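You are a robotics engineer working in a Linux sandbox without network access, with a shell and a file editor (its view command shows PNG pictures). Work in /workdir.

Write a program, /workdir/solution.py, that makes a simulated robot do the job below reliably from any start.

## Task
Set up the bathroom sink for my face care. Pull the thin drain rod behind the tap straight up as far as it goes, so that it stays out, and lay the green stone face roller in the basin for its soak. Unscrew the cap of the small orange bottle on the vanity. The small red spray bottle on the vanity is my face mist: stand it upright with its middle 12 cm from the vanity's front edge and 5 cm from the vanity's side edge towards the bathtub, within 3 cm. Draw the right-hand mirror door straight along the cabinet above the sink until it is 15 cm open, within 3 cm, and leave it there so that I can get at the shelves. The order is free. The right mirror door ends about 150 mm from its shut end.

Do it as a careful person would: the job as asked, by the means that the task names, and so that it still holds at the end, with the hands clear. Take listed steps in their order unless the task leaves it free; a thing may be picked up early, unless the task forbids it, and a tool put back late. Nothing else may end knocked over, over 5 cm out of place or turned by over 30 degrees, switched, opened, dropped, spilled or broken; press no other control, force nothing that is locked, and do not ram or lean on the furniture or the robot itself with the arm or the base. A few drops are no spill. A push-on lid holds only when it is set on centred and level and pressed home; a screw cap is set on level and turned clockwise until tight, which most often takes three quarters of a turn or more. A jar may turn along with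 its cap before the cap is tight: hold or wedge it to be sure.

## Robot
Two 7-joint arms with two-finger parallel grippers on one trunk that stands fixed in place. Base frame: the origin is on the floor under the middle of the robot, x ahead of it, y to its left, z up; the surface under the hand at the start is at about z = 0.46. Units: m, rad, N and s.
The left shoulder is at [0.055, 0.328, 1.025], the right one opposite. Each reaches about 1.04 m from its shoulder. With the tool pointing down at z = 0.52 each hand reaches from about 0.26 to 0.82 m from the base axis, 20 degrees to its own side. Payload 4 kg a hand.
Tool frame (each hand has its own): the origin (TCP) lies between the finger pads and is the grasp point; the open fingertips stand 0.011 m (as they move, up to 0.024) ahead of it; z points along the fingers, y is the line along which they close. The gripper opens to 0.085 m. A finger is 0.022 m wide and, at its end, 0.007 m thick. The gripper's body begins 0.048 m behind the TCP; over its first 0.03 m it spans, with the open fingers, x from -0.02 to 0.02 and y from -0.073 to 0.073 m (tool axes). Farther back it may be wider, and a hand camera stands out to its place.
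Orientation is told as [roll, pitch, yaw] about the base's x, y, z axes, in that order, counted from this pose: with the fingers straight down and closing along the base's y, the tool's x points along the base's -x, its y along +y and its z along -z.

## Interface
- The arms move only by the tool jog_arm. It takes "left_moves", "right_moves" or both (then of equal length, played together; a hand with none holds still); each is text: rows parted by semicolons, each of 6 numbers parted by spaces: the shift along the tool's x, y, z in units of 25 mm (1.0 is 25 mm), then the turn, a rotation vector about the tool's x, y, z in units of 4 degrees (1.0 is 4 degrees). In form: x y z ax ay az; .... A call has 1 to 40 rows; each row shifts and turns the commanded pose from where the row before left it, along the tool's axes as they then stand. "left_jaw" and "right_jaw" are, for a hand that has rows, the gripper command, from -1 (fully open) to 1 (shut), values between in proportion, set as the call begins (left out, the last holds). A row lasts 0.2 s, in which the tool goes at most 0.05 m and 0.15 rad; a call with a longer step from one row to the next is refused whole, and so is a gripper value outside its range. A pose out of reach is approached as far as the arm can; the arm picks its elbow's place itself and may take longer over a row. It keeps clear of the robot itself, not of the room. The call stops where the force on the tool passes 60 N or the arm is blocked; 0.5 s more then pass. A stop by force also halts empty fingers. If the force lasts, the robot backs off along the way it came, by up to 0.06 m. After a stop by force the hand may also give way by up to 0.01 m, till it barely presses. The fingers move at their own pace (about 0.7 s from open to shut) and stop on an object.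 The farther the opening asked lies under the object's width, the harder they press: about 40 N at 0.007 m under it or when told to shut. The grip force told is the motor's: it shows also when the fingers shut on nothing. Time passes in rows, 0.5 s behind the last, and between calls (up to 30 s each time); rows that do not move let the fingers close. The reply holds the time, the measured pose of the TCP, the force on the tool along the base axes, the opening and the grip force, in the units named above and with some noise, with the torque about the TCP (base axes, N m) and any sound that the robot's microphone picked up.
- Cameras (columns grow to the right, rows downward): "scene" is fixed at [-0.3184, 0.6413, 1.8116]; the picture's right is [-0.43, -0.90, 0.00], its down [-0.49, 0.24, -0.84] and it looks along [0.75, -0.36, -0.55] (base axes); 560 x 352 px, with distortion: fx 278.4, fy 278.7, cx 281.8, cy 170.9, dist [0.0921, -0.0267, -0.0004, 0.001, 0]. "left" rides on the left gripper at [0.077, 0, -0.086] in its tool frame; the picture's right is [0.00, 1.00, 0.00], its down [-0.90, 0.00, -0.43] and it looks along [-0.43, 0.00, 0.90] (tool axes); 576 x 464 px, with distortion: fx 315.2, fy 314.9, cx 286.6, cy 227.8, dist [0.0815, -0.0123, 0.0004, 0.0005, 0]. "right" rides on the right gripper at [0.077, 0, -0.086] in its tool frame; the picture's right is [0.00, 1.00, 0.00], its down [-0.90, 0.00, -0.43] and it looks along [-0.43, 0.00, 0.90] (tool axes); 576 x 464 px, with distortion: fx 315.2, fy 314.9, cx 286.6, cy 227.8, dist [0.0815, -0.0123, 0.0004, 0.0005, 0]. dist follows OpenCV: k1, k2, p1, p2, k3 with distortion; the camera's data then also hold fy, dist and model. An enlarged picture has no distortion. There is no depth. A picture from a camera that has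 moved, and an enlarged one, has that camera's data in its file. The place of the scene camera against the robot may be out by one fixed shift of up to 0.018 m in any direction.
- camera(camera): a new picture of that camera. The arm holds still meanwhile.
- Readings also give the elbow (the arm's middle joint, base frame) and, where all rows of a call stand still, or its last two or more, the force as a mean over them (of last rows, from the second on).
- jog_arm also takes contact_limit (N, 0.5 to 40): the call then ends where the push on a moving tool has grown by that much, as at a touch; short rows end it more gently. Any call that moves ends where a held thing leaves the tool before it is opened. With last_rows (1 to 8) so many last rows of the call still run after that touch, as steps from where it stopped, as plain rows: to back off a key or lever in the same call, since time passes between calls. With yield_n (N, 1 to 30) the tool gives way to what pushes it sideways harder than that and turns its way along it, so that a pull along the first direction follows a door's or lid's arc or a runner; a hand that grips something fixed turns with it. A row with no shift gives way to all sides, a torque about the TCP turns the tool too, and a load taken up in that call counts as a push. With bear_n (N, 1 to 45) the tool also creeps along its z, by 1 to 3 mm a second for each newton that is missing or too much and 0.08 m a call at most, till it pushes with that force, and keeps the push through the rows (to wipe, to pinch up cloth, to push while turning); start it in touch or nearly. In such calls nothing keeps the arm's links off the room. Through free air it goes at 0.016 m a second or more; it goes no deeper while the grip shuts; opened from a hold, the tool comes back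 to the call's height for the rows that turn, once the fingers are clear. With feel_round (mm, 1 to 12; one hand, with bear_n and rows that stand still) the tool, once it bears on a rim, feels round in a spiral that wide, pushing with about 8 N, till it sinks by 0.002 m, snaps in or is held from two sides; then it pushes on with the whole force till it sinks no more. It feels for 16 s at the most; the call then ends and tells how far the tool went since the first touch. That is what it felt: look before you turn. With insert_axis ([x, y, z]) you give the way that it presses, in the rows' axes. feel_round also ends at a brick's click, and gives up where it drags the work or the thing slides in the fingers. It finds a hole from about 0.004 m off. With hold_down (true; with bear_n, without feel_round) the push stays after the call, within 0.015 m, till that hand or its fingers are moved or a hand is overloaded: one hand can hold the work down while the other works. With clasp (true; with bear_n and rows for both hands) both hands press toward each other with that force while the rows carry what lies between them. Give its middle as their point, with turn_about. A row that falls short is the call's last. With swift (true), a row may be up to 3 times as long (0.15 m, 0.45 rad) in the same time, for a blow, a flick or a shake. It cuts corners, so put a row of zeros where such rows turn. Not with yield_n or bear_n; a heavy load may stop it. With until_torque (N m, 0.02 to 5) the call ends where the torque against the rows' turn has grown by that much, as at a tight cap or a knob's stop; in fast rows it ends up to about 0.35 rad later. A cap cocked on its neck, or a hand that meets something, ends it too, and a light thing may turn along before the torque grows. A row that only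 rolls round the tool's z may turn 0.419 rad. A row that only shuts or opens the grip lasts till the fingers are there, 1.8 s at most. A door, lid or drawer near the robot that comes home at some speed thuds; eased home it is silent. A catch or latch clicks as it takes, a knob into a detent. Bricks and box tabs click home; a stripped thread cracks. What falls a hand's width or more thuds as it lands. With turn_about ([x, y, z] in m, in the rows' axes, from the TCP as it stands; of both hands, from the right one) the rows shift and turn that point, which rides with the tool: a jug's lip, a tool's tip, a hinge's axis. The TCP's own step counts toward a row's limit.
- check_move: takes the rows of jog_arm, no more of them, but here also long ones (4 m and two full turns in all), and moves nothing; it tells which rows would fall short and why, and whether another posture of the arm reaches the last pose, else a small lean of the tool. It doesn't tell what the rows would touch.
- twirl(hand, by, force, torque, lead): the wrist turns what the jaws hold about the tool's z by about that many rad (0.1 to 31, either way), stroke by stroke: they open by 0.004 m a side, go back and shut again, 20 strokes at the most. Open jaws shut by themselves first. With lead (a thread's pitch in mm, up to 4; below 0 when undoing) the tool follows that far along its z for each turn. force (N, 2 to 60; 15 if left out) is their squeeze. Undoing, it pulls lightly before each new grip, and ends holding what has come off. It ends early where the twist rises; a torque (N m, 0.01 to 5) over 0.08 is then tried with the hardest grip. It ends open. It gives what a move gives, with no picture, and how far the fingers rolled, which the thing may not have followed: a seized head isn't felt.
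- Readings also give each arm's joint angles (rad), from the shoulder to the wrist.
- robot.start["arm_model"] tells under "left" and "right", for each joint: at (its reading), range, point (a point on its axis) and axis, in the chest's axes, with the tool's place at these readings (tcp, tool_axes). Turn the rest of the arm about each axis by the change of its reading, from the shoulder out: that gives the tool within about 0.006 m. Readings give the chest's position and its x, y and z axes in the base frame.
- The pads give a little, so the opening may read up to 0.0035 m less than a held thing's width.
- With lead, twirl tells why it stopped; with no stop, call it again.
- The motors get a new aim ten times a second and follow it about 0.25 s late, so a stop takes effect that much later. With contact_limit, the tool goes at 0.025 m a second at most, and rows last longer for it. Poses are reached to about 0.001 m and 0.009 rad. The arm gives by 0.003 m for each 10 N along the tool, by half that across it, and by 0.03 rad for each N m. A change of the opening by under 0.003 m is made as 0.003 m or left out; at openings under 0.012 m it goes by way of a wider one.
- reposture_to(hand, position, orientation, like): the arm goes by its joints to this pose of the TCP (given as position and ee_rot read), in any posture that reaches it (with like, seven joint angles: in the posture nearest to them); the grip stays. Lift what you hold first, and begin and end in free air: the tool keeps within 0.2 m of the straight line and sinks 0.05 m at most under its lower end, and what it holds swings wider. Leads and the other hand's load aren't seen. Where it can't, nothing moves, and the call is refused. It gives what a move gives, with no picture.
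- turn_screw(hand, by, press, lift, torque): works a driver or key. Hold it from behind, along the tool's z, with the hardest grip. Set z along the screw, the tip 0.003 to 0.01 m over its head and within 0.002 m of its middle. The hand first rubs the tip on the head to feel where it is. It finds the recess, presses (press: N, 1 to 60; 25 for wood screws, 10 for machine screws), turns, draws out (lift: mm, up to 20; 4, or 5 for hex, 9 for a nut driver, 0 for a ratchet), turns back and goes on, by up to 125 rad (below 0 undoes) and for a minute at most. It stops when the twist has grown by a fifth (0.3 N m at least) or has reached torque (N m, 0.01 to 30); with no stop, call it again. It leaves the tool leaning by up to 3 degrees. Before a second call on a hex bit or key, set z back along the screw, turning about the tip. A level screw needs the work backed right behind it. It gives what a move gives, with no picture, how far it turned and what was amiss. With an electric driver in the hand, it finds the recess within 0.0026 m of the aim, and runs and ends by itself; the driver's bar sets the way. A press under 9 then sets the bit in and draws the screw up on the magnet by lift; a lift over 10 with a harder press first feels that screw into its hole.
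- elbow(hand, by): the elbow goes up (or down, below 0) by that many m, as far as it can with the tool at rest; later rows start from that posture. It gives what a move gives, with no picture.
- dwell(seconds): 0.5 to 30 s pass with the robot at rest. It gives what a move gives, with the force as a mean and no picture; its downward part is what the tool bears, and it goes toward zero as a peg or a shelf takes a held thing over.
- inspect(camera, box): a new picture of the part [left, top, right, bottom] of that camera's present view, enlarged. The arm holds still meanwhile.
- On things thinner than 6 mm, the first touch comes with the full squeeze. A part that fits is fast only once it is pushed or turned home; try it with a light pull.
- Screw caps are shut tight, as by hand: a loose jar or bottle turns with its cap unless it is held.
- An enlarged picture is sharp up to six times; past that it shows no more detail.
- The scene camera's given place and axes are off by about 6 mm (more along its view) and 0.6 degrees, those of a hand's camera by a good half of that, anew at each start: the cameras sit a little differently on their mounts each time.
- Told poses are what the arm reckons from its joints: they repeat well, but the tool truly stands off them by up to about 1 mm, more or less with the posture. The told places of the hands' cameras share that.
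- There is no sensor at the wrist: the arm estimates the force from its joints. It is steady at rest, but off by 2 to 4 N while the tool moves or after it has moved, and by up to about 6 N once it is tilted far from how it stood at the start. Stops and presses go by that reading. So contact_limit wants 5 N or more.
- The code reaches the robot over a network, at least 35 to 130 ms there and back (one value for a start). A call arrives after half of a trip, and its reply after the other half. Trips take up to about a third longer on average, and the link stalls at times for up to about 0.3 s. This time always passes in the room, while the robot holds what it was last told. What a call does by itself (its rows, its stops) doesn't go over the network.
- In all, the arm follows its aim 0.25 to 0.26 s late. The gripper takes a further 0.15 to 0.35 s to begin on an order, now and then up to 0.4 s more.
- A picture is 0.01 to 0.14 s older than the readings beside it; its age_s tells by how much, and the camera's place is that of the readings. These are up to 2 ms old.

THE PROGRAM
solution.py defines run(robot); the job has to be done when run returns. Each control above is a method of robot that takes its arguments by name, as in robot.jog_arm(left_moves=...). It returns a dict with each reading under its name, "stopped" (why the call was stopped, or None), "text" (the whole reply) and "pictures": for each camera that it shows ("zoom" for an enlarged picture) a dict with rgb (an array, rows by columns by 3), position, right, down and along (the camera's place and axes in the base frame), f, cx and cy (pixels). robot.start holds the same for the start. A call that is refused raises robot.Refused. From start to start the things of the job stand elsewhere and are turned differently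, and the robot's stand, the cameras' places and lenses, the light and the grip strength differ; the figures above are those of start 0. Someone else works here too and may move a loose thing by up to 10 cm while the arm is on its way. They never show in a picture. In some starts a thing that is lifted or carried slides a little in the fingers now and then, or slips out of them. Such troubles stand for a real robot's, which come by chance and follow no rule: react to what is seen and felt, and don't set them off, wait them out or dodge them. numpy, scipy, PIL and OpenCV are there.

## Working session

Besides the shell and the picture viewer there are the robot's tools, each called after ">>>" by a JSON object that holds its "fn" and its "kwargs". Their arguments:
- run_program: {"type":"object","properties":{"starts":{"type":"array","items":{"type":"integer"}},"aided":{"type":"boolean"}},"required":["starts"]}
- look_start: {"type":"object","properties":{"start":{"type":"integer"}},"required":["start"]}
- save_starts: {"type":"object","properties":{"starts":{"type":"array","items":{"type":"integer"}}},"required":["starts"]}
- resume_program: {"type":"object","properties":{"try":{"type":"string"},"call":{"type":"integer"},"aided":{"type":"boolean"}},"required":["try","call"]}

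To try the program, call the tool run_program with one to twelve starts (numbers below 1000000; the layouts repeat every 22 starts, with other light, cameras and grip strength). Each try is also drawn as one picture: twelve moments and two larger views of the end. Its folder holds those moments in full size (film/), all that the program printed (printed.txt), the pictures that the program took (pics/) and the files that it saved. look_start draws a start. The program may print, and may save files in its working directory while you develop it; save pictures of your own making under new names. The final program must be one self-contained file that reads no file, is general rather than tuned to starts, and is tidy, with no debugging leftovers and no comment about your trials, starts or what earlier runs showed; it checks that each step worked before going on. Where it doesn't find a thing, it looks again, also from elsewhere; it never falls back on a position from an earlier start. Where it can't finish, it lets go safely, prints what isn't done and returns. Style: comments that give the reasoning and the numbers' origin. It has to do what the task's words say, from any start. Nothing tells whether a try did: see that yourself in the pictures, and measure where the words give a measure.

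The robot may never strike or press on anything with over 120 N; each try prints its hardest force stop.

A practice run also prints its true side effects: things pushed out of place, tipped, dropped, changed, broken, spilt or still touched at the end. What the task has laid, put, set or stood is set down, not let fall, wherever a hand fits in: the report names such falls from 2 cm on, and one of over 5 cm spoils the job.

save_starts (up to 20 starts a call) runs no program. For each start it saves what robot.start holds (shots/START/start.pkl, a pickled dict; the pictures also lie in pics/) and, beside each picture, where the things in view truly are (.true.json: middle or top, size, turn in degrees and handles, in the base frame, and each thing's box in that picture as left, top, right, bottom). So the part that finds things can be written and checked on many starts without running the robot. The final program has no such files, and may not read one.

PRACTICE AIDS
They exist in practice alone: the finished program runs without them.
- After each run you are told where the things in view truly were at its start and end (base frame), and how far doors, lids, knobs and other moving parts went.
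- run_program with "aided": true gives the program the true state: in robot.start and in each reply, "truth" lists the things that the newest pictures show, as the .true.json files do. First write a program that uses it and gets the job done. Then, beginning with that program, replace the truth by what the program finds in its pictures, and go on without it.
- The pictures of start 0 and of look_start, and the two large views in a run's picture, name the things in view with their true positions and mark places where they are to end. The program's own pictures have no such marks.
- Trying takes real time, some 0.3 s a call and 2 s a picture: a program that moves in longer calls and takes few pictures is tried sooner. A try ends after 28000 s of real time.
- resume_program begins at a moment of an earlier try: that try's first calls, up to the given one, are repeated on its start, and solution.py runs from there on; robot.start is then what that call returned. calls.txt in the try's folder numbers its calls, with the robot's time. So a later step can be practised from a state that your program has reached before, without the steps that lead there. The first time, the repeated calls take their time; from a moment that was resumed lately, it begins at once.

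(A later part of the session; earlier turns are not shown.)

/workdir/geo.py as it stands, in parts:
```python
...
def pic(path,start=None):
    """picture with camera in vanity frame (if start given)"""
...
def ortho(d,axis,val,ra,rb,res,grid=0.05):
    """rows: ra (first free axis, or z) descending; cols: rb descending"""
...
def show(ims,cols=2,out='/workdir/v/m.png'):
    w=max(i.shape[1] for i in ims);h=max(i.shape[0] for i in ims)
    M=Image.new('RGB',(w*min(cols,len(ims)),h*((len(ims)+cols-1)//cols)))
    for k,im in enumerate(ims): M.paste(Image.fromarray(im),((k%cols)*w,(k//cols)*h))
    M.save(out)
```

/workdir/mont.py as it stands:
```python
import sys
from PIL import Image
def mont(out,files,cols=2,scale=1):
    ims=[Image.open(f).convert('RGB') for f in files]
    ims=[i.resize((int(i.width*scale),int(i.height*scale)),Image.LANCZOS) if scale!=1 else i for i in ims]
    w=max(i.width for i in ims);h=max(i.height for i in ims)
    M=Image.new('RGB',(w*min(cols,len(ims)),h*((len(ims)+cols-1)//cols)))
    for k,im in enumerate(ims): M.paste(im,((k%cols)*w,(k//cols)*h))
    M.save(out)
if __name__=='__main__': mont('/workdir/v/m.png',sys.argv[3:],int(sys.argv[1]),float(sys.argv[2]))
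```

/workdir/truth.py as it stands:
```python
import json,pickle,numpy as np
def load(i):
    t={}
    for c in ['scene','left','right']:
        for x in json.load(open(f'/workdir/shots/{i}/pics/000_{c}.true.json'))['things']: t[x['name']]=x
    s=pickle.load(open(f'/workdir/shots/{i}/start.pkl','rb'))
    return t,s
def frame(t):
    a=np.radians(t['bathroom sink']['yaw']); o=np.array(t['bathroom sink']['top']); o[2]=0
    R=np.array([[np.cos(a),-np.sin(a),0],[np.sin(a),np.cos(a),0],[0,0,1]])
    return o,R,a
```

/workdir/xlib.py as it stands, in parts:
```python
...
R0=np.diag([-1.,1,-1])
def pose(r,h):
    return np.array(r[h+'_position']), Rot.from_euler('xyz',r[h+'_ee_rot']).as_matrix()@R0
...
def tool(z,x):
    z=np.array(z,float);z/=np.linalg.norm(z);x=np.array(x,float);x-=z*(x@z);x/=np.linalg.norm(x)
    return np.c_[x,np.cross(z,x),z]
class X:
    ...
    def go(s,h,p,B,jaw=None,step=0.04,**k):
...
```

View /workdir/v/m.png

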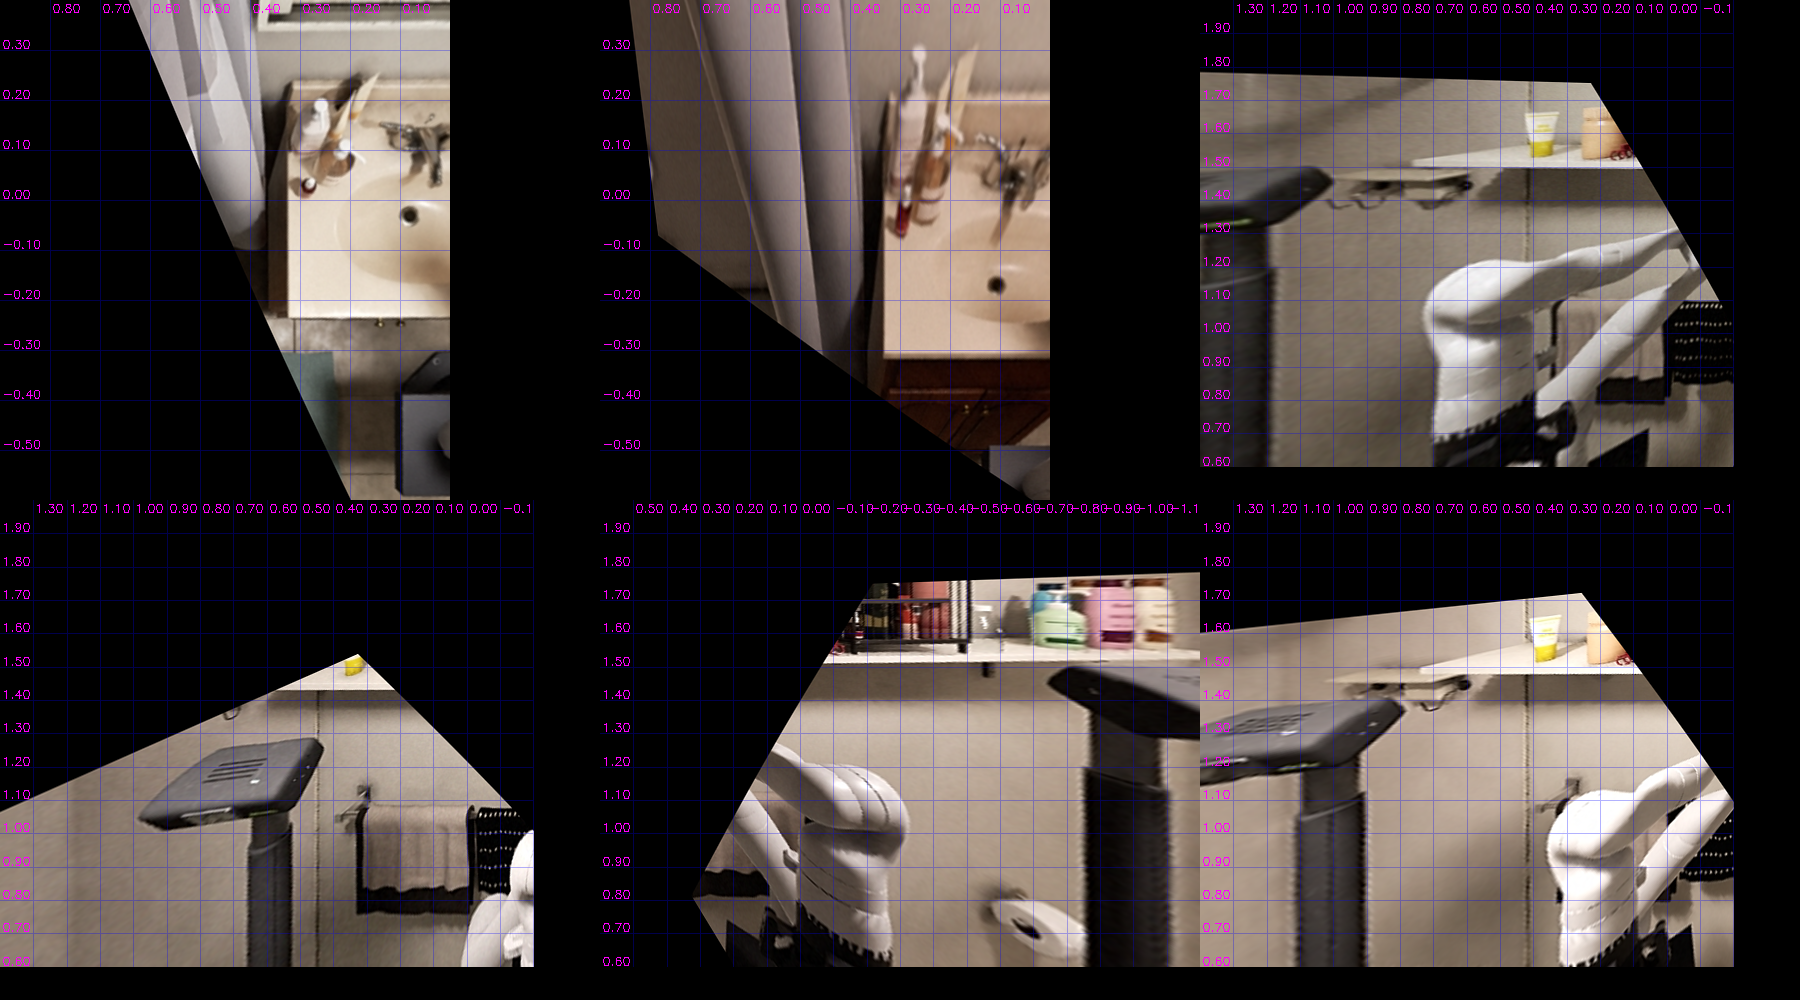

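```bash
cd /workdir
cat > t_ns.py <<'E'
import re,sys
from xlib import *
from truth import *
def fk(m,q):
    R=np.eye(3);t=np.zeros(3);ax=[];pt=[]
    for i in range(7):
        a=np.array(m['axis'][i]);a/=np.linalg.norm(a);p=np.array(m['point'][i])
        ax.append(R@a);pt.append(R@p+t)
        Q=Rot.from_rotvec(a*(q[i]-m['at'][i])).as_matrix()
        t=t+R@(p-Q@p);R=R@Q
    P=R@np.array(m['tcp'])+t;A=R@np.array(m['tool_axes']).T
    J=np.array([np.r_[np.cross(a,P-p),a] for a,p in zip(ax,pt)]).T
    return P+[0,0,1.025],A,J
for run,st in [('003_start0',0),('004_start3',3)]:
    t,s=load(st);m=s['arm_model']['left']
    Q=[np.array(s['left_joint angles'])]+[np.array(eval(x)) for x in re.findall(r' q (\[.*?\])',open(f'runs/{run}/printed.txt').read())]
    o,R,a=frame(t);T=[eval(x) for x in re.findall(r'go left (\[.*?\])',open(f'runs/{run}/printed.txt').read())]
    for qa,qb,tt in zip(Q,Q[1:],T):
        p0,A,_=fk(m,qa);p1,B,_=fk(m,qb);q=qa.copy();rv=Rot.from_matrix(A.T@B).as_rotvec()
        for f in np.linspace(0,1,200):
            for it in range(2):
                p,C,J=fk(m,q);e=np.r_[p0+f*(p1-p0)-p,Rot.from_matrix(A@Rot.from_rotvec(f*rv).as_matrix()@C.T).as_rotvec()]
                q=q+J.T@np.linalg.solve(J@J.T+1e-5*np.eye(6),e)
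        print('fkerr',(p1-o-R@tt).round(4),'real',qb,'d',(qb-q).round(2))
E
python3 t_ns.py
```

```text
fkerr [-0.0003  0.0005  0.0005] real [-2.206 -0.206 -1.58   1.689 -0.389  1.229 -2.449] d [ 0.01 -0.03  0.04 -0.   -0.03  0.01  0.03]
fkerr [ 0.0004 -0.0007  0.0003] real [-2.609 -0.506 -1.845  1.569 -0.709  1.237 -2.292] d [ 0.02 -0.02  0.04 -0.   -0.03  0.02  0.02]
fkerr [ 0.0002 -0.0001 -0.0001] real [-3.063 -0.506 -1.902  1.433 -0.747  1.414 -1.984] d [ 0.01 -0.01  0.02 -0.   -0.01  0.01  0.01]
fkerr [-0.0007 -0.0003  0.0004] real [-1.955 -0.466 -1.527  1.658 -0.595  1.251 -2.653] d [-0. -0.  0.  0. -0.  0.  0.]
fkerr [ 0.0005  0.0011 -0.0004] real [-1.227 -0.29  -0.468  2.051 -1.159  0.806 -1.801] d [ 0.04  0.01  0.03  0.    0.01 -0.02 -0.01]
fkerr [ 0.     -0.     -0.0004] real [-1.323 -0.271 -0.588  1.909 -0.913  0.895 -2.056] d [ 0.02  0.    0.01  0.    0.01 -0.01 -0.01]
fkerr [-0.0012  0.0006  0.0017] real [-1.248 -0.169 -0.386  1.656 -1.325  0.901 -1.824] d [ 0.02  0.    0.02  0.    0.   -0.01 -0.  ]
fkerr [-0.0002  0.0007  0.0003] real [-1.019  0.11  -0.593  1.473 -1.503  0.426 -1.58 ] d [ 0.03 -0.    0.03  0.   -0.01  0.    0.  ]
fkerr [-0.001  -0.0001  0.0009] real [-0.417  0.12  -0.599  1.459 -1.517 -0.717 -1.552] d [-0.15  0.01 -0.18 -0.    0.02 -0.03  0.  ]
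fkerr [-0.0001 -0.0013 -0.0007] real [-1.604  0.412 -1.621  1.494 -2.885 -0.084 -1.407] d [-0.01  0.15 -0.21  0.    1.45  0.12 -1.29]
fkerr [ 0.0003 -0.0004 -0.0002] real [-1.6    0.41  -1.611  1.478 -3.018 -0.108 -2.854] d [ 0.01  0.05 -0.07  0.    0.65  0.02 -0.59]
fkerr [-0.0002 -0.0003 -0.0003] real [-2.339  0.665 -2.211  2.051 -2.965  0.035 -2.798] d [-0. -0.  0.  0.  0.  0. -0.]
fkerr [-0.0004 -0.0001 -0.0004] real [-1.693  0.415 -1.199  2.501 -3.058  0.864 -2.796] d [ 0.04 -0.06  0.09  0.    0.08  0.   -0.11]
fkerr [ 0.0002  0.0009 -0.0002] real [-1.103  0.908 -0.607  2.41  -3.054  1.312 -2.649] d [ 0.11 -0.08  0.17  0.    0.04  0.01 -0.17]
fkerr [-0.068   0.215  -0.0236] real [-0.62   0.768 -0.106  2.456 -3.072  1.384 -3.058] d [ 0.38 -0.13  0.54  0.01  0.09  0.01 -0.42]
fkerr [ 0.0094  0.2451 -0.0503] real [-1.101  0.958 -0.824  2.531 -3.074  1.361 -2.468] d [-0.48  0.22 -0.7  -0.02 -0.17 -0.08  0.56]
fkerr [ 0.1099  0.2945 -0.2479] real [-1.133  0.967 -0.853  2.527 -3.061  1.335 -2.442] d [-0.02  0.02 -0.03 -0.   -0.01 -0.    0.03]
fkerr [ 0.1073 -0.1501 -0.2401] real [-1.115  0.918 -0.815  2.532 -3.061  1.339 -2.498] d [ 0.03 -0.03  0.05  0.    0.02  0.   -0.05]
fkerr [-0.0004  0.0014 -0.    ] real [-2.334  0.232 -2.196  1.45  -3.037 -1.293 -2.967] d [ 0.12  0.03  0.06 -0.    0.06 -0.   -0.06]
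```

```bash
cd /workdir; (cat xlib.py; sed -n '/^def fk/,/return P/p' t_ns.py) > solution.py; cat >> solution.py <<'E'
def run(robot):
    x=X(robot);m=robot.start['arm_model']['left'];r=robot.start
    q=np.array(r['left_joint angles'])
    for dq in [[0,0,0,0,0,0,3.14],[0,0,0,0,0,0,0.05],[.3,0,.3,0,0,0,0],[0,0,0,0,0,-.6,0],[0,0,0,0,0,-1.5,0],[0,0,0,0,2,0,0],[.3,.2,.5,.2,.3,.3,.3],[0,0,0,0,-2.3,1.8,0],[0,0,0,0,0,0,-3]]:
        q1=q+dq;p,A,_=fk(m,q1);t=r['clock']
        try:
            r=robot.reposture_to(hand='left',position=[float(v) for v in p],orientation=[float(v) for v in Rot.from_matrix(A@R0.T).as_euler('xyz')],like=[float(v) for v in q1])
        except robot.Refused as e:
            print('refused',e,p);continue
        q=np.array(r['left_joint angles']);print(dq,'dt',round(r['clock']-t,1),'dq',q-q1,'dp',np.array(r['left_position'])-p,r['stopped'],p,[l for l in r['text'].split('\n') if not l.startswith(('left_','right_','chest','clock'))])
    p0,A=pose(r,'left')
    for i in range(6):
        r=robot.jog_arm(left_moves='0 0 0 0 0 0');p,B=pose(r,'left');print(p-p0,Rot.from_matrix(B@A.T).as_rotvec(),r['clock'])
    for i in range(6):
        r=robot.jog_arm(left_moves='0.02 0 0 0 0 0');p,B=pose(r,'left');print(A.T@(p-p0),Rot.from_matrix(B@A.T).as_rotvec(),r['clock'])
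    for j in [-.5,0,.25,.5,.7,.8,.9,1]:
        r=robot.jog_arm(left_moves='0 0 0 0 0 0',left_jaw=j);print(j,r['left_grip_width'],r['left_grip_force'],r['clock'])
        if j in(0,.5,1): robot.camera(camera='left')
    r=robot.dwell(seconds=.5);print(r['text'][:200])
E
```

```text
(no output)
```

>>> {"fn": "run_program", "kwargs": {"starts": [11], "aided": true}}

```text
start 11: the program ran to its end; ended at 68 s after 33 calls; force stops 0; side effects: faucet rod was not taken as far as it goes; picture: runs/005_start11/film.png
truly, at the start (base frame, m): pop-up drain rod middle [0.846, 0.445, 0.879], slid to -0.0 (shut 0.0, open 0.02); jade face roller middle [0.48, 0.237, 0.838], turned 90.0 degrees; bathroom sink top [0.645, 0.432, 0.706], turned 0.0 degrees; right mirror door middle [0.807, 0.369, 1.505], slid to 0.0 (shut 0.0, open 0.27); travel shower gel middle [0.613, 0.14, 0.869], turned 175.0 degrees; face mist bottle middle [0.696, 0.715, 0.87], turned -70.0 degrees; vanity far corner top [0.52, 0.705, 0.829], turned 0.0 degrees; travel shower gel cap middle [0.613, 0.14, 0.907], turned 175.0 degrees; air freshener can middle [0.726, -0.268, 1.305], turned -89.0 degrees; mousse can middle [0.727, -0.201, 1.3], turned -101.0 degrees; body lotion bottle middle [0.747, -0.441, 1.293], turned -80.0 degrees; hair dryer middle [0.738, -0.386, 1.005], turned -90.0 degrees; foot balm tube middle [0.724, -0.539, 1.282], turned -77.0 degrees; fuchsia lipstick cap middle [0.735, -0.1, 1.02], turned 0.0 degrees
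truly, at the end (base frame, m): jade face roller middle [0.48, 0.237, 0.838], turned 90.0 degrees; bathroom sink top [0.645, 0.432, 0.706], turned 0.0 degrees; right mirror door middle [0.807, 0.369, 1.505], slid to 0.0 (shut 0.0, open 0.27); travel shower gel middle [0.613, 0.14, 0.869], turned 175.0 degrees; face mist bottle middle [0.696, 0.715, 0.87], turned -70.0 degrees; vanity far corner top [0.52, 0.705, 0.829], turned 0.0 degrees; air freshener can middle [0.726, -0.268, 1.305], turned -89.0 degrees; mousse can middle [0.727, -0.201, 1.3], turned -101.0 degrees; body lotion bottle middle [0.747, -0.441, 1.293], turned -80.0 degrees; hair dryer middle [0.738, -0.386, 1.005], turned -90.0 degrees; foot balm tube middle [0.724, -0.539, 1.282], turned -77.0 degrees; travel shower gel cap middle [0.613, 0.14, 0.907], turned 175.0 degrees; fuchsia lipstick cap middle [0.735, -0.1, 1.02], turned 0.0 degrees
truly, parts that move: pop-up drain rod slides from 0 (shut) to 20 (open) mm: -0 at the start, -0 to -0 on the way, -0 at the end; right mirror door slides from 0 (shut) to 270 (open) mm: 0 at the start, 0 to 0 on the way, 0 at the end; beard wash pump slides from 0 (shut) to 14 (open) mm: -0 at the start, -0 to -0 on the way, -0 at the end; hand soap pump slides from 0 (shut) to 14 (open) mm: -0 at the start, -0 to -0 on the way, -0 at the end; water spray trigger turns from 0 (shut) to 22 (open) degrees: -0 at the start, -0 to -0 on the way, -0 at the end; left mirror door slides from 0 (shut) to 270 (open) mm: 0 at the start, 0 to 0 on the way, 0 at the end; face mist spray button slides from 0 (shut) to 5 (open) mm: -0 at the start, -0 to -0 on the way, -0 at the end
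[0, 0, 0, 0, 0, 0, 3.14] dt 9.8 dq [ 0.     0.015 -0.019 -0.001  0.014 -0.004 -0.023] dp [-0.0004  0.0002 -0.0003] None [0.3737 0.3342 1.1295] []
[0, 0, 0, 0, 0, 0, 0.05] dt 0.9 dq [ 0.002  0.013 -0.016  0.     0.014 -0.003 -0.015] dp [-0.0004 -0.     -0.0004] None [0.3737 0.3344 1.1296] []
[0.3, 0, 0.3, 0, 0, 0, 0] dt 1.8 dq [ 0.054  0.04  -0.008 -0.004  0.044 -0.01  -0.061] dp [ 0.0004 -0.0005 -0.0003] None [0.3649 0.3345 1.1512] []
[0, 0, 0, 0, 0, -0.6, 0] dt 2.6 dq [ 0.018  0.01   0.007 -0.002  0.017 -0.003 -0.014] dp [0.     0.0008 0.0007] None [0.5289 0.3848 1.216 ] []
[0, 0, 0, 0, 0, -1.5, 0] dt 5.2 dq [ 0.008  0.002  0.003  0.    -0.009  0.001  0.013] dp [-0.0002  0.     -0.    ] None [0.5927 0.4039 1.634 ] []
[0, 0, 0, 0, 2, 0, 0] dt 6.7 dq [ 0.039  0.021  0.011 -0.003  0.043  0.023 -0.025] dp [-0.0002  0.      0.0001] None [0.6473 0.2738 1.4194] []
[0.3, 0.2, 0.5, 0.2, 0.3, 0.3, 0.3] dt 2.3 dq [ 0.079 -0.003  0.085  0.006 -0.07  -0.003  0.061] dp [0.0006 0.0001 0.0004] None [0.6202 0.5571 1.2796] []
[0, 0, 0, 0, -2.3, 1.8, 0] dt 7.6 dq [ 0.071 -0.005  0.071  0.    -0.002  0.002  0.002] dp [-0.0003 -0.0002  0.0001] None [0.2996 0.3787 1.084 ] []
[0, 0, 0, 0, 0, 0, -3] dt 9.5 dq [ 0.154 -0.007  0.162  0.003 -0.007  0.002  0.009] dp [-0.0003  0.0002  0.0001] None [0.2997 0.3783 1.0847] []
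[0. 0. 0.] [0. 0. 0.] 47.4
[0. 0. 0.] [0. 0. 0.] 48.2
[0. 0. 0.] [0. 0. 0.] 49.1
[0. 0. 0.] [0. 0. 0.] 49.9
[0. 0. 0.] [0. 0. 0.] 50.8
[0. 0. 0.] [0. 0. 0.] 51.6
[0. 0. 0.] [0. 0. 0.] 52.5
[ 0.0008 -0.0006 -0.0001] [0. 0. 0.] 53.3
[ 0.0013  0.0003 -0.0002] [0. 0. 0.] 54.2
[ 0.0013  0.0003 -0.0001] [0. 0. 0.] 55.0
[ 0.0021 -0.0005 -0.    ] [0. 0. 0.] 55.9
[ 0.0021 -0.0004  0.0001] [0. 0. 0.] 56.7
-0.5 0.0644 0.1 58.0
0 0.0423 0.0 59.2
0.25 0.0325 0.0 60.6
0.5 0.0213 0.1 61.7
0.7 0.0123 0.0 62.9
0.8 0.0087 0.1 64.2
0.9 0.0036 0.1 65.7
1 0.0 30.2 67.0
clock: 68.3
left_position: [0.2972, 0.3792, 1.0849]
left_ee_rot: [-0.341, 0.01, -0.351]
left_force: [0.7, 2.9, 1.8]
left_mean force: [0.56, 2.88, 1.78]
left_torque: [-0.1, 0.01, -0.02]
left_grip_width
```

```bash
cd /workdir
(cat xlib.py; sed -n '/^def fk/,/return P/p' t_ns.py) > solution.py; cat >> solution.py <<'E'
def run(robot):
    x=X(robot);x.o=np.zeros(3);x.R=np.eye(3)
    x.go('left',[0.36,0.2,1.12],tool([0,0,-1],[-1,0,0]))
    x.go('right',[0.36,-0.22,1.15],tool([0,1,-1],[-1,0,0]))
    x.go('right',[0.33,-0.1,1.24],tool([0.43,0.9,0],[-1,0,0]))
    x.go('right',[0.33,-0.1,1.24],tool([-0.43,0.9,0],[-1,0,0]))
    for yaw,jaw in[(0,-1),(0,0.2),(90,0.2),(90,-1)]:
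        a=np.radians(yaw)
        x.go('left',[0.36,0.2,1.12],tool([0,0,-1],[-np.cos(a),np.sin(a),0]),jaw=jaw)
        r=robot.camera(camera='right');print('POSE',list(r['pictures']),x.r['left_position'],x.r['left_ee_rot'],x.r['left_grip_width'])
        robot.inspect(camera='right',box=[110,90,470,380])
E
```

```text
(no output)
```

>>> {"fn": "run_program", "kwargs": {"starts": [11], "aided": true}}

```text
start 11: the program ran to its end; ended at 17 s after 16 calls; force stops 0; side effects: faucet rod was not taken as far as it goes; picture: runs/006_start11/film.png
truly, at the start (base frame, m): pop-up drain rod middle [0.846, 0.445, 0.879], slid to -0.0 (shut 0.0, open 0.02); jade face roller middle [0.48, 0.237, 0.838], turned 90.0 degrees; bathroom sink top [0.645, 0.432, 0.706], turned 0.0 degrees; right mirror door middle [0.807, 0.369, 1.505], slid to 0.0 (shut 0.0, open 0.27); travel shower gel middle [0.613, 0.14, 0.869], turned 175.0 degrees; face mist bottle middle [0.696, 0.715, 0.87], turned -70.0 degrees; vanity far corner top [0.52, 0.705, 0.829], turned 0.0 degrees; travel shower gel cap middle [0.613, 0.14, 0.907], turned 175.0 degrees; air freshener can middle [0.726, -0.268, 1.305], turned -89.0 degrees; mousse can middle [0.727, -0.201, 1.3], turned -101.0 degrees; body lotion bottle middle [0.747, -0.441, 1.293], turned -80.0 degrees; hair dryer middle [0.738, -0.386, 1.005], turned -90.0 degrees; foot balm tube middle [0.724, -0.539, 1.282], turned -77.0 degrees; fuchsia lipstick cap middle [0.735, -0.1, 1.02], turned 0.0 degrees
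truly, at the end (base frame, m): pop-up drain rod middle [0.846, 0.445, 0.879], slid to -0.0 (shut 0.0, open 0.02); jade face roller middle [0.48, 0.237, 0.838], turned 90.0 degrees; bathroom sink top [0.645, 0.432, 0.706], turned 0.0 degrees; right mirror door middle [0.807, 0.369, 1.505], slid to 0.0 (shut 0.0, open 0.27); travel shower gel middle [0.613, 0.14, 0.869], turned 175.0 degrees; face mist bottle middle [0.696, 0.715, 0.87], turned -70.0 degrees; vanity far corner top [0.52, 0.705, 0.829], turned 0.0 degrees; travel shower gel cap middle [0.613, 0.14, 0.907], turned 175.0 degrees; mousse can middle [0.727, -0.201, 1.3], turned -101.0 degrees; air freshener can middle [0.726, -0.268, 1.305], turned -89.0 degrees; perfume bottle middle [0.76, -0.035, 1.247], turned -90.0 degrees; bead bracelet middle [0.676, 0.01, 1.497], turned 0.0 degrees; water spray trigger middle [0.773, 0.185, 0.96], turned to -0.0 degrees (shut 0.0, open 22.0); bead bracelet middle [0.676, 0.01, 1.507], turned 20.0 degrees
truly, parts that move: pop-up drain rod slides from 0 (shut) to 20 (open) mm: -0 at the start, -0 to -0 on the way, -0 at the end; right mirror door slides from 0 (shut) to 270 (open) mm: 0 at the start, 0 to 0 on the way, 0 at the end; water spray trigger turns from 0 (shut) to 22 (open) degrees: -0 at the start, -0 to -0 on the way, -0 at the end; curling iron switch slides from 0 (shut) to 12 (open) mm: 0 at the start, 0 to 0 on the way, 0 at the end
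go left [0.36, 0.2, 1.12] err [-0.0002 -0.0001 -0.0002] [ 0.004 -0.    -0.007] stop None q [-1.618, -0.529, -1.278, 1.566, -0.506, 1.719, -2.836] F [0.7, 2.1, -1.2] []
go right [0.36, -0.22, 1.15] err [0.0004 0.0006 0.0001] [-0.0004  0.     -0.006 ] stop None q [-2.309, -0.22, -1.67, 1.759, -0.838, 1.866, -2.492] F [1.3, -0.8, -0.6] []
go right [0.33, -0.1, 1.24] err [-0.0009 -0.0005  0.    ] [-0.0008  0.0026  0.0007] stop None q [-1.365, -0.349, -0.681, 2.461, -1.587, 1.913, -2.503] F [4.8, 2.8, -1.8] []
go right [0.33, -0.1, 1.24] err [ 0.0002 -0.0004 -0.0001] [ 0.0038 -0.0004  0.0073] stop None q [-0.764, 0.548, -0.951, 1.791, -1.03, 1.646, -2.637] F [3.8, 3.7, -1.7] []
go left [0.36, 0.2, 1.12] err [-0.0003  0.0005  0.0001] [0.002 0.    0.003] stop None q [-1.62, -0.529, -1.276, 1.566, -0.508, 1.721, -2.841] F [0.5, 1.5, 0.0] []
POSE ['right'] [0.3597, 0.2005, 1.1201] [0.002, 0.0, 0.003] 0.0851
go left [0.36, 0.2, 1.12] err [ 0.     -0.0011  0.0001] [-0.007 -0.002  0.003] stop None q [-1.618, -0.525, -1.276, 1.567, -0.515, 1.721, -2.841] F [0.0, 1.8, 1.7] []
POSE ['right'] [0.36, 0.1989, 1.1201] [-0.007, -0.002, 0.003] 0.0336
go left [0.36, 0.2, 1.12] err [0.0007 0.0006 0.0001] [ 0.002   0.005  -0.0002] stop None q [-1.62, -0.185, -1.745, 1.559, -0.182, 1.555, -1.695] F [0.3, 1.2, 1.4] []
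POSE ['right'] [0.3607, 0.2006, 1.1201] [-0.005, 0.002, -1.571] 0.0336
go left [0.36, 0.2, 1.12] err [-0.0003 -0.0002  0.0003] [ 0.004  -0.003   0.0018] stop None q [-1.588, -0.175, -1.733, 1.566, -0.169, 1.545, -1.716] F [0.9, 0.3, 1.5] []
POSE ['right'] [0.3597, 0.1998, 1.1203] [0.003, 0.004, -1.569] 0.0851
```

```bash
cd /workdir; ls runs/006_start11/pics | grep png | tr '\n' ' '; python3 -c "
from geo import *
import glob
fs=[f for f in sorted(glob.glob('runs/006_start11/pics/*right.png')) if '000_' not in f]
ims=[]
for f in fs:
    d=pic(f,False);d['position']-=[0.36,0.2,1.12];d['rgb']=(255*(d['rgb']/255.)**0.55).astype(np.uint8)
    ims.append(ortho(d,1,0,(-.04,.33),(-.11,.11),.0005,.02))
show(ims,4)
"
```

```text
000_left.png 000_right.png 000_scene.png 007_right.png 008_zoom.png 010_right.png 011_zoom.png 014_right.png 015_zoom.png 018_right.png 019_zoom.png 
```

View /workdir/v/m.png

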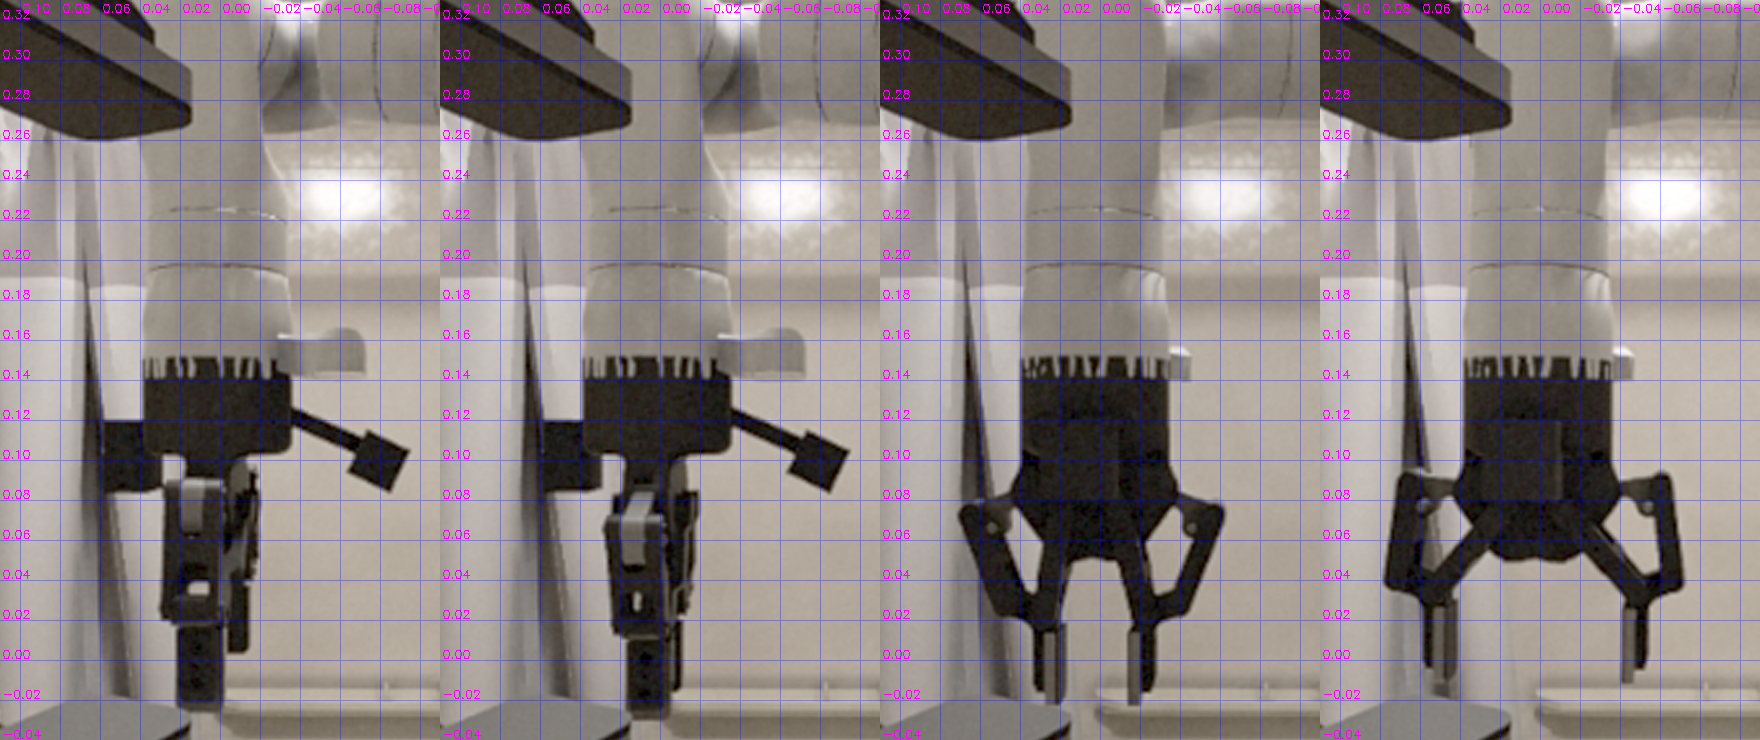

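>>> {"fn": "save_starts", "kwargs": {"starts": [22,23,24,25,26,27,28,29,30,31,32,33,34,35,36,37,38,39,40,41]}}

```text
shots/22: start.pkl, pics/000_scene.true.json, pics/000_right.true.json, pics/000_left.true.json
shots/23: start.pkl, pics/000_scene.true.json, pics/000_right.true.json, pics/000_left.true.json
shots/24: start.pkl, pics/000_scene.true.json, pics/000_right.true.json, pics/000_left.true.json
shots/25: start.pkl, pics/000_scene.true.json, pics/000_right.true.json, pics/000_left.true.json
shots/26: start.pkl, pics/000_scene.true.json, pics/000_right.true.json, pics/000_left.true.json
shots/27: start.pkl, pics/000_scene.true.json, pics/000_right.true.json, pics/000_left.true.json
shots/28: start.pkl, pics/000_scene.true.json, pics/000_right.true.json, pics/000_left.true.json
shots/29: start.pkl, pics/000_scene.true.json, pics/000_right.true.json, pics/000_left.true.json
shots/30: start.pkl, pics/000_scene.true.json, pics/000_right.true.json, pics/000_left.true.json
shots/31: start.pkl, pics/000_scene.true.json, pics/000_right.true.json, pics/000_left.true.json
shots/32: start.pkl, pics/000_scene.true.json, pics/000_right.true.json, pics/000_left.true.json
shots/33: start.pkl, pics/000_scene.true.json, pics/000_right.true.json, pics/000_left.true.json
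shots/34: start.pkl, pics/000_scene.true.json, pics/000_right.true.json, pics/000_left.true.json
shots/35: start.pkl, pics/000_scene.true.json, pics/000_right.true.json, pics/000_left.true.json
shots/36: start.pkl, pics/000_scene.true.json, pics/000_right.true.json, pics/000_left.true.json
shots/37: start.pkl, pics/000_scene.true.json, pics/000_right.true.json, pics/000_left.true.json
shots/38: start.pkl, pics/000_scene.true.json, pics/000_right.true.json, pics/000_left.true.json
shots/39: start.pkl, pics/000_scene.true.json, pics/000_right.true.json, pics/000_left.true.json
shots/40: start.pkl, pics/000_scene.true.json, pics/000_right.true.json, pics/000_left.true.json
shots/41: start.pkl, pics/000_scene.true.json, pics/000_right.true.json, pics/000_left.true.json
```

>>> {"fn": "save_starts", "kwargs": {"starts": [42,43,44,45,46,47,48,49,50,51,52,53,54,55,56,57,58,59,60,61]}}

```text
shots/42: start.pkl, pics/000_scene.true.json, pics/000_right.true.json, pics/000_left.true.json
shots/43: start.pkl, pics/000_scene.true.json, pics/000_right.true.json, pics/000_left.true.json
shots/44: start.pkl, pics/000_scene.true.json, pics/000_right.true.json, pics/000_left.true.json
shots/45: start.pkl, pics/000_scene.true.json, pics/000_right.true.json, pics/000_left.true.json
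shots/46: start.pkl, pics/000_scene.true.json, pics/000_right.true.json, pics/000_left.true.json
shots/47: start.pkl, pics/000_scene.true.json, pics/000_right.true.json, pics/000_left.true.json
shots/48: start.pkl, pics/000_scene.true.json, pics/000_right.true.json, pics/000_left.true.json
shots/49: start.pkl, pics/000_scene.true.json, pics/000_right.true.json, pics/000_left.true.json
shots/50: start.pkl, pics/000_scene.true.json, pics/000_right.true.json, pics/000_left.true.json
shots/51: start.pkl, pics/000_scene.true.json, pics/000_right.true.json, pics/000_left.true.json
shots/52: start.pkl, pics/000_scene.true.json, pics/000_right.true.json, pics/000_left.true.json
shots/53: start.pkl, pics/000_scene.true.json, pics/000_right.true.json, pics/000_left.true.json
shots/54: start.pkl, pics/000_scene.true.json, pics/000_right.true.json, pics/000_left.true.json
shots/55: start.pkl, pics/000_scene.true.json, pics/000_right.true.json, pics/000_left.true.json
shots/56: start.pkl, pics/000_scene.true.json, pics/000_right.true.json, pics/000_left.true.json
shots/57: start.pkl, pics/000_scene.true.json, pics/000_right.true.json, pics/000_left.true.json
shots/58: start.pkl, pics/000_scene.true.json, pics/000_right.true.json, pics/000_left.true.json
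shots/59: start.pkl, pics/000_scene.true.json, pics/000_right.true.json, pics/000_left.true.json
shots/60: start.pkl, pics/000_scene.true.json, pics/000_right.true.json, pics/000_left.true.json
shots/61: start.pkl, pics/000_scene.true.json, pics/000_right.true.json, pics/000_left.true.json
```

```bash
cd /workdir
python3 -c "
from geo import *
ims=[]
for i,c in [(0,'left'),(3,'left'),(5,'left')]:
    d=pic(f'shots/{i}/pics/000_{c}.png')
    ims.append(cv2.resize((255*(d['rgb'][260:400,80:220]/255.)**.6).astype(np.uint8),None,fx=4,fy=4,interpolation=cv2.INTER_CUBIC))
show(ims,3)"
```

```text
(no output)
```

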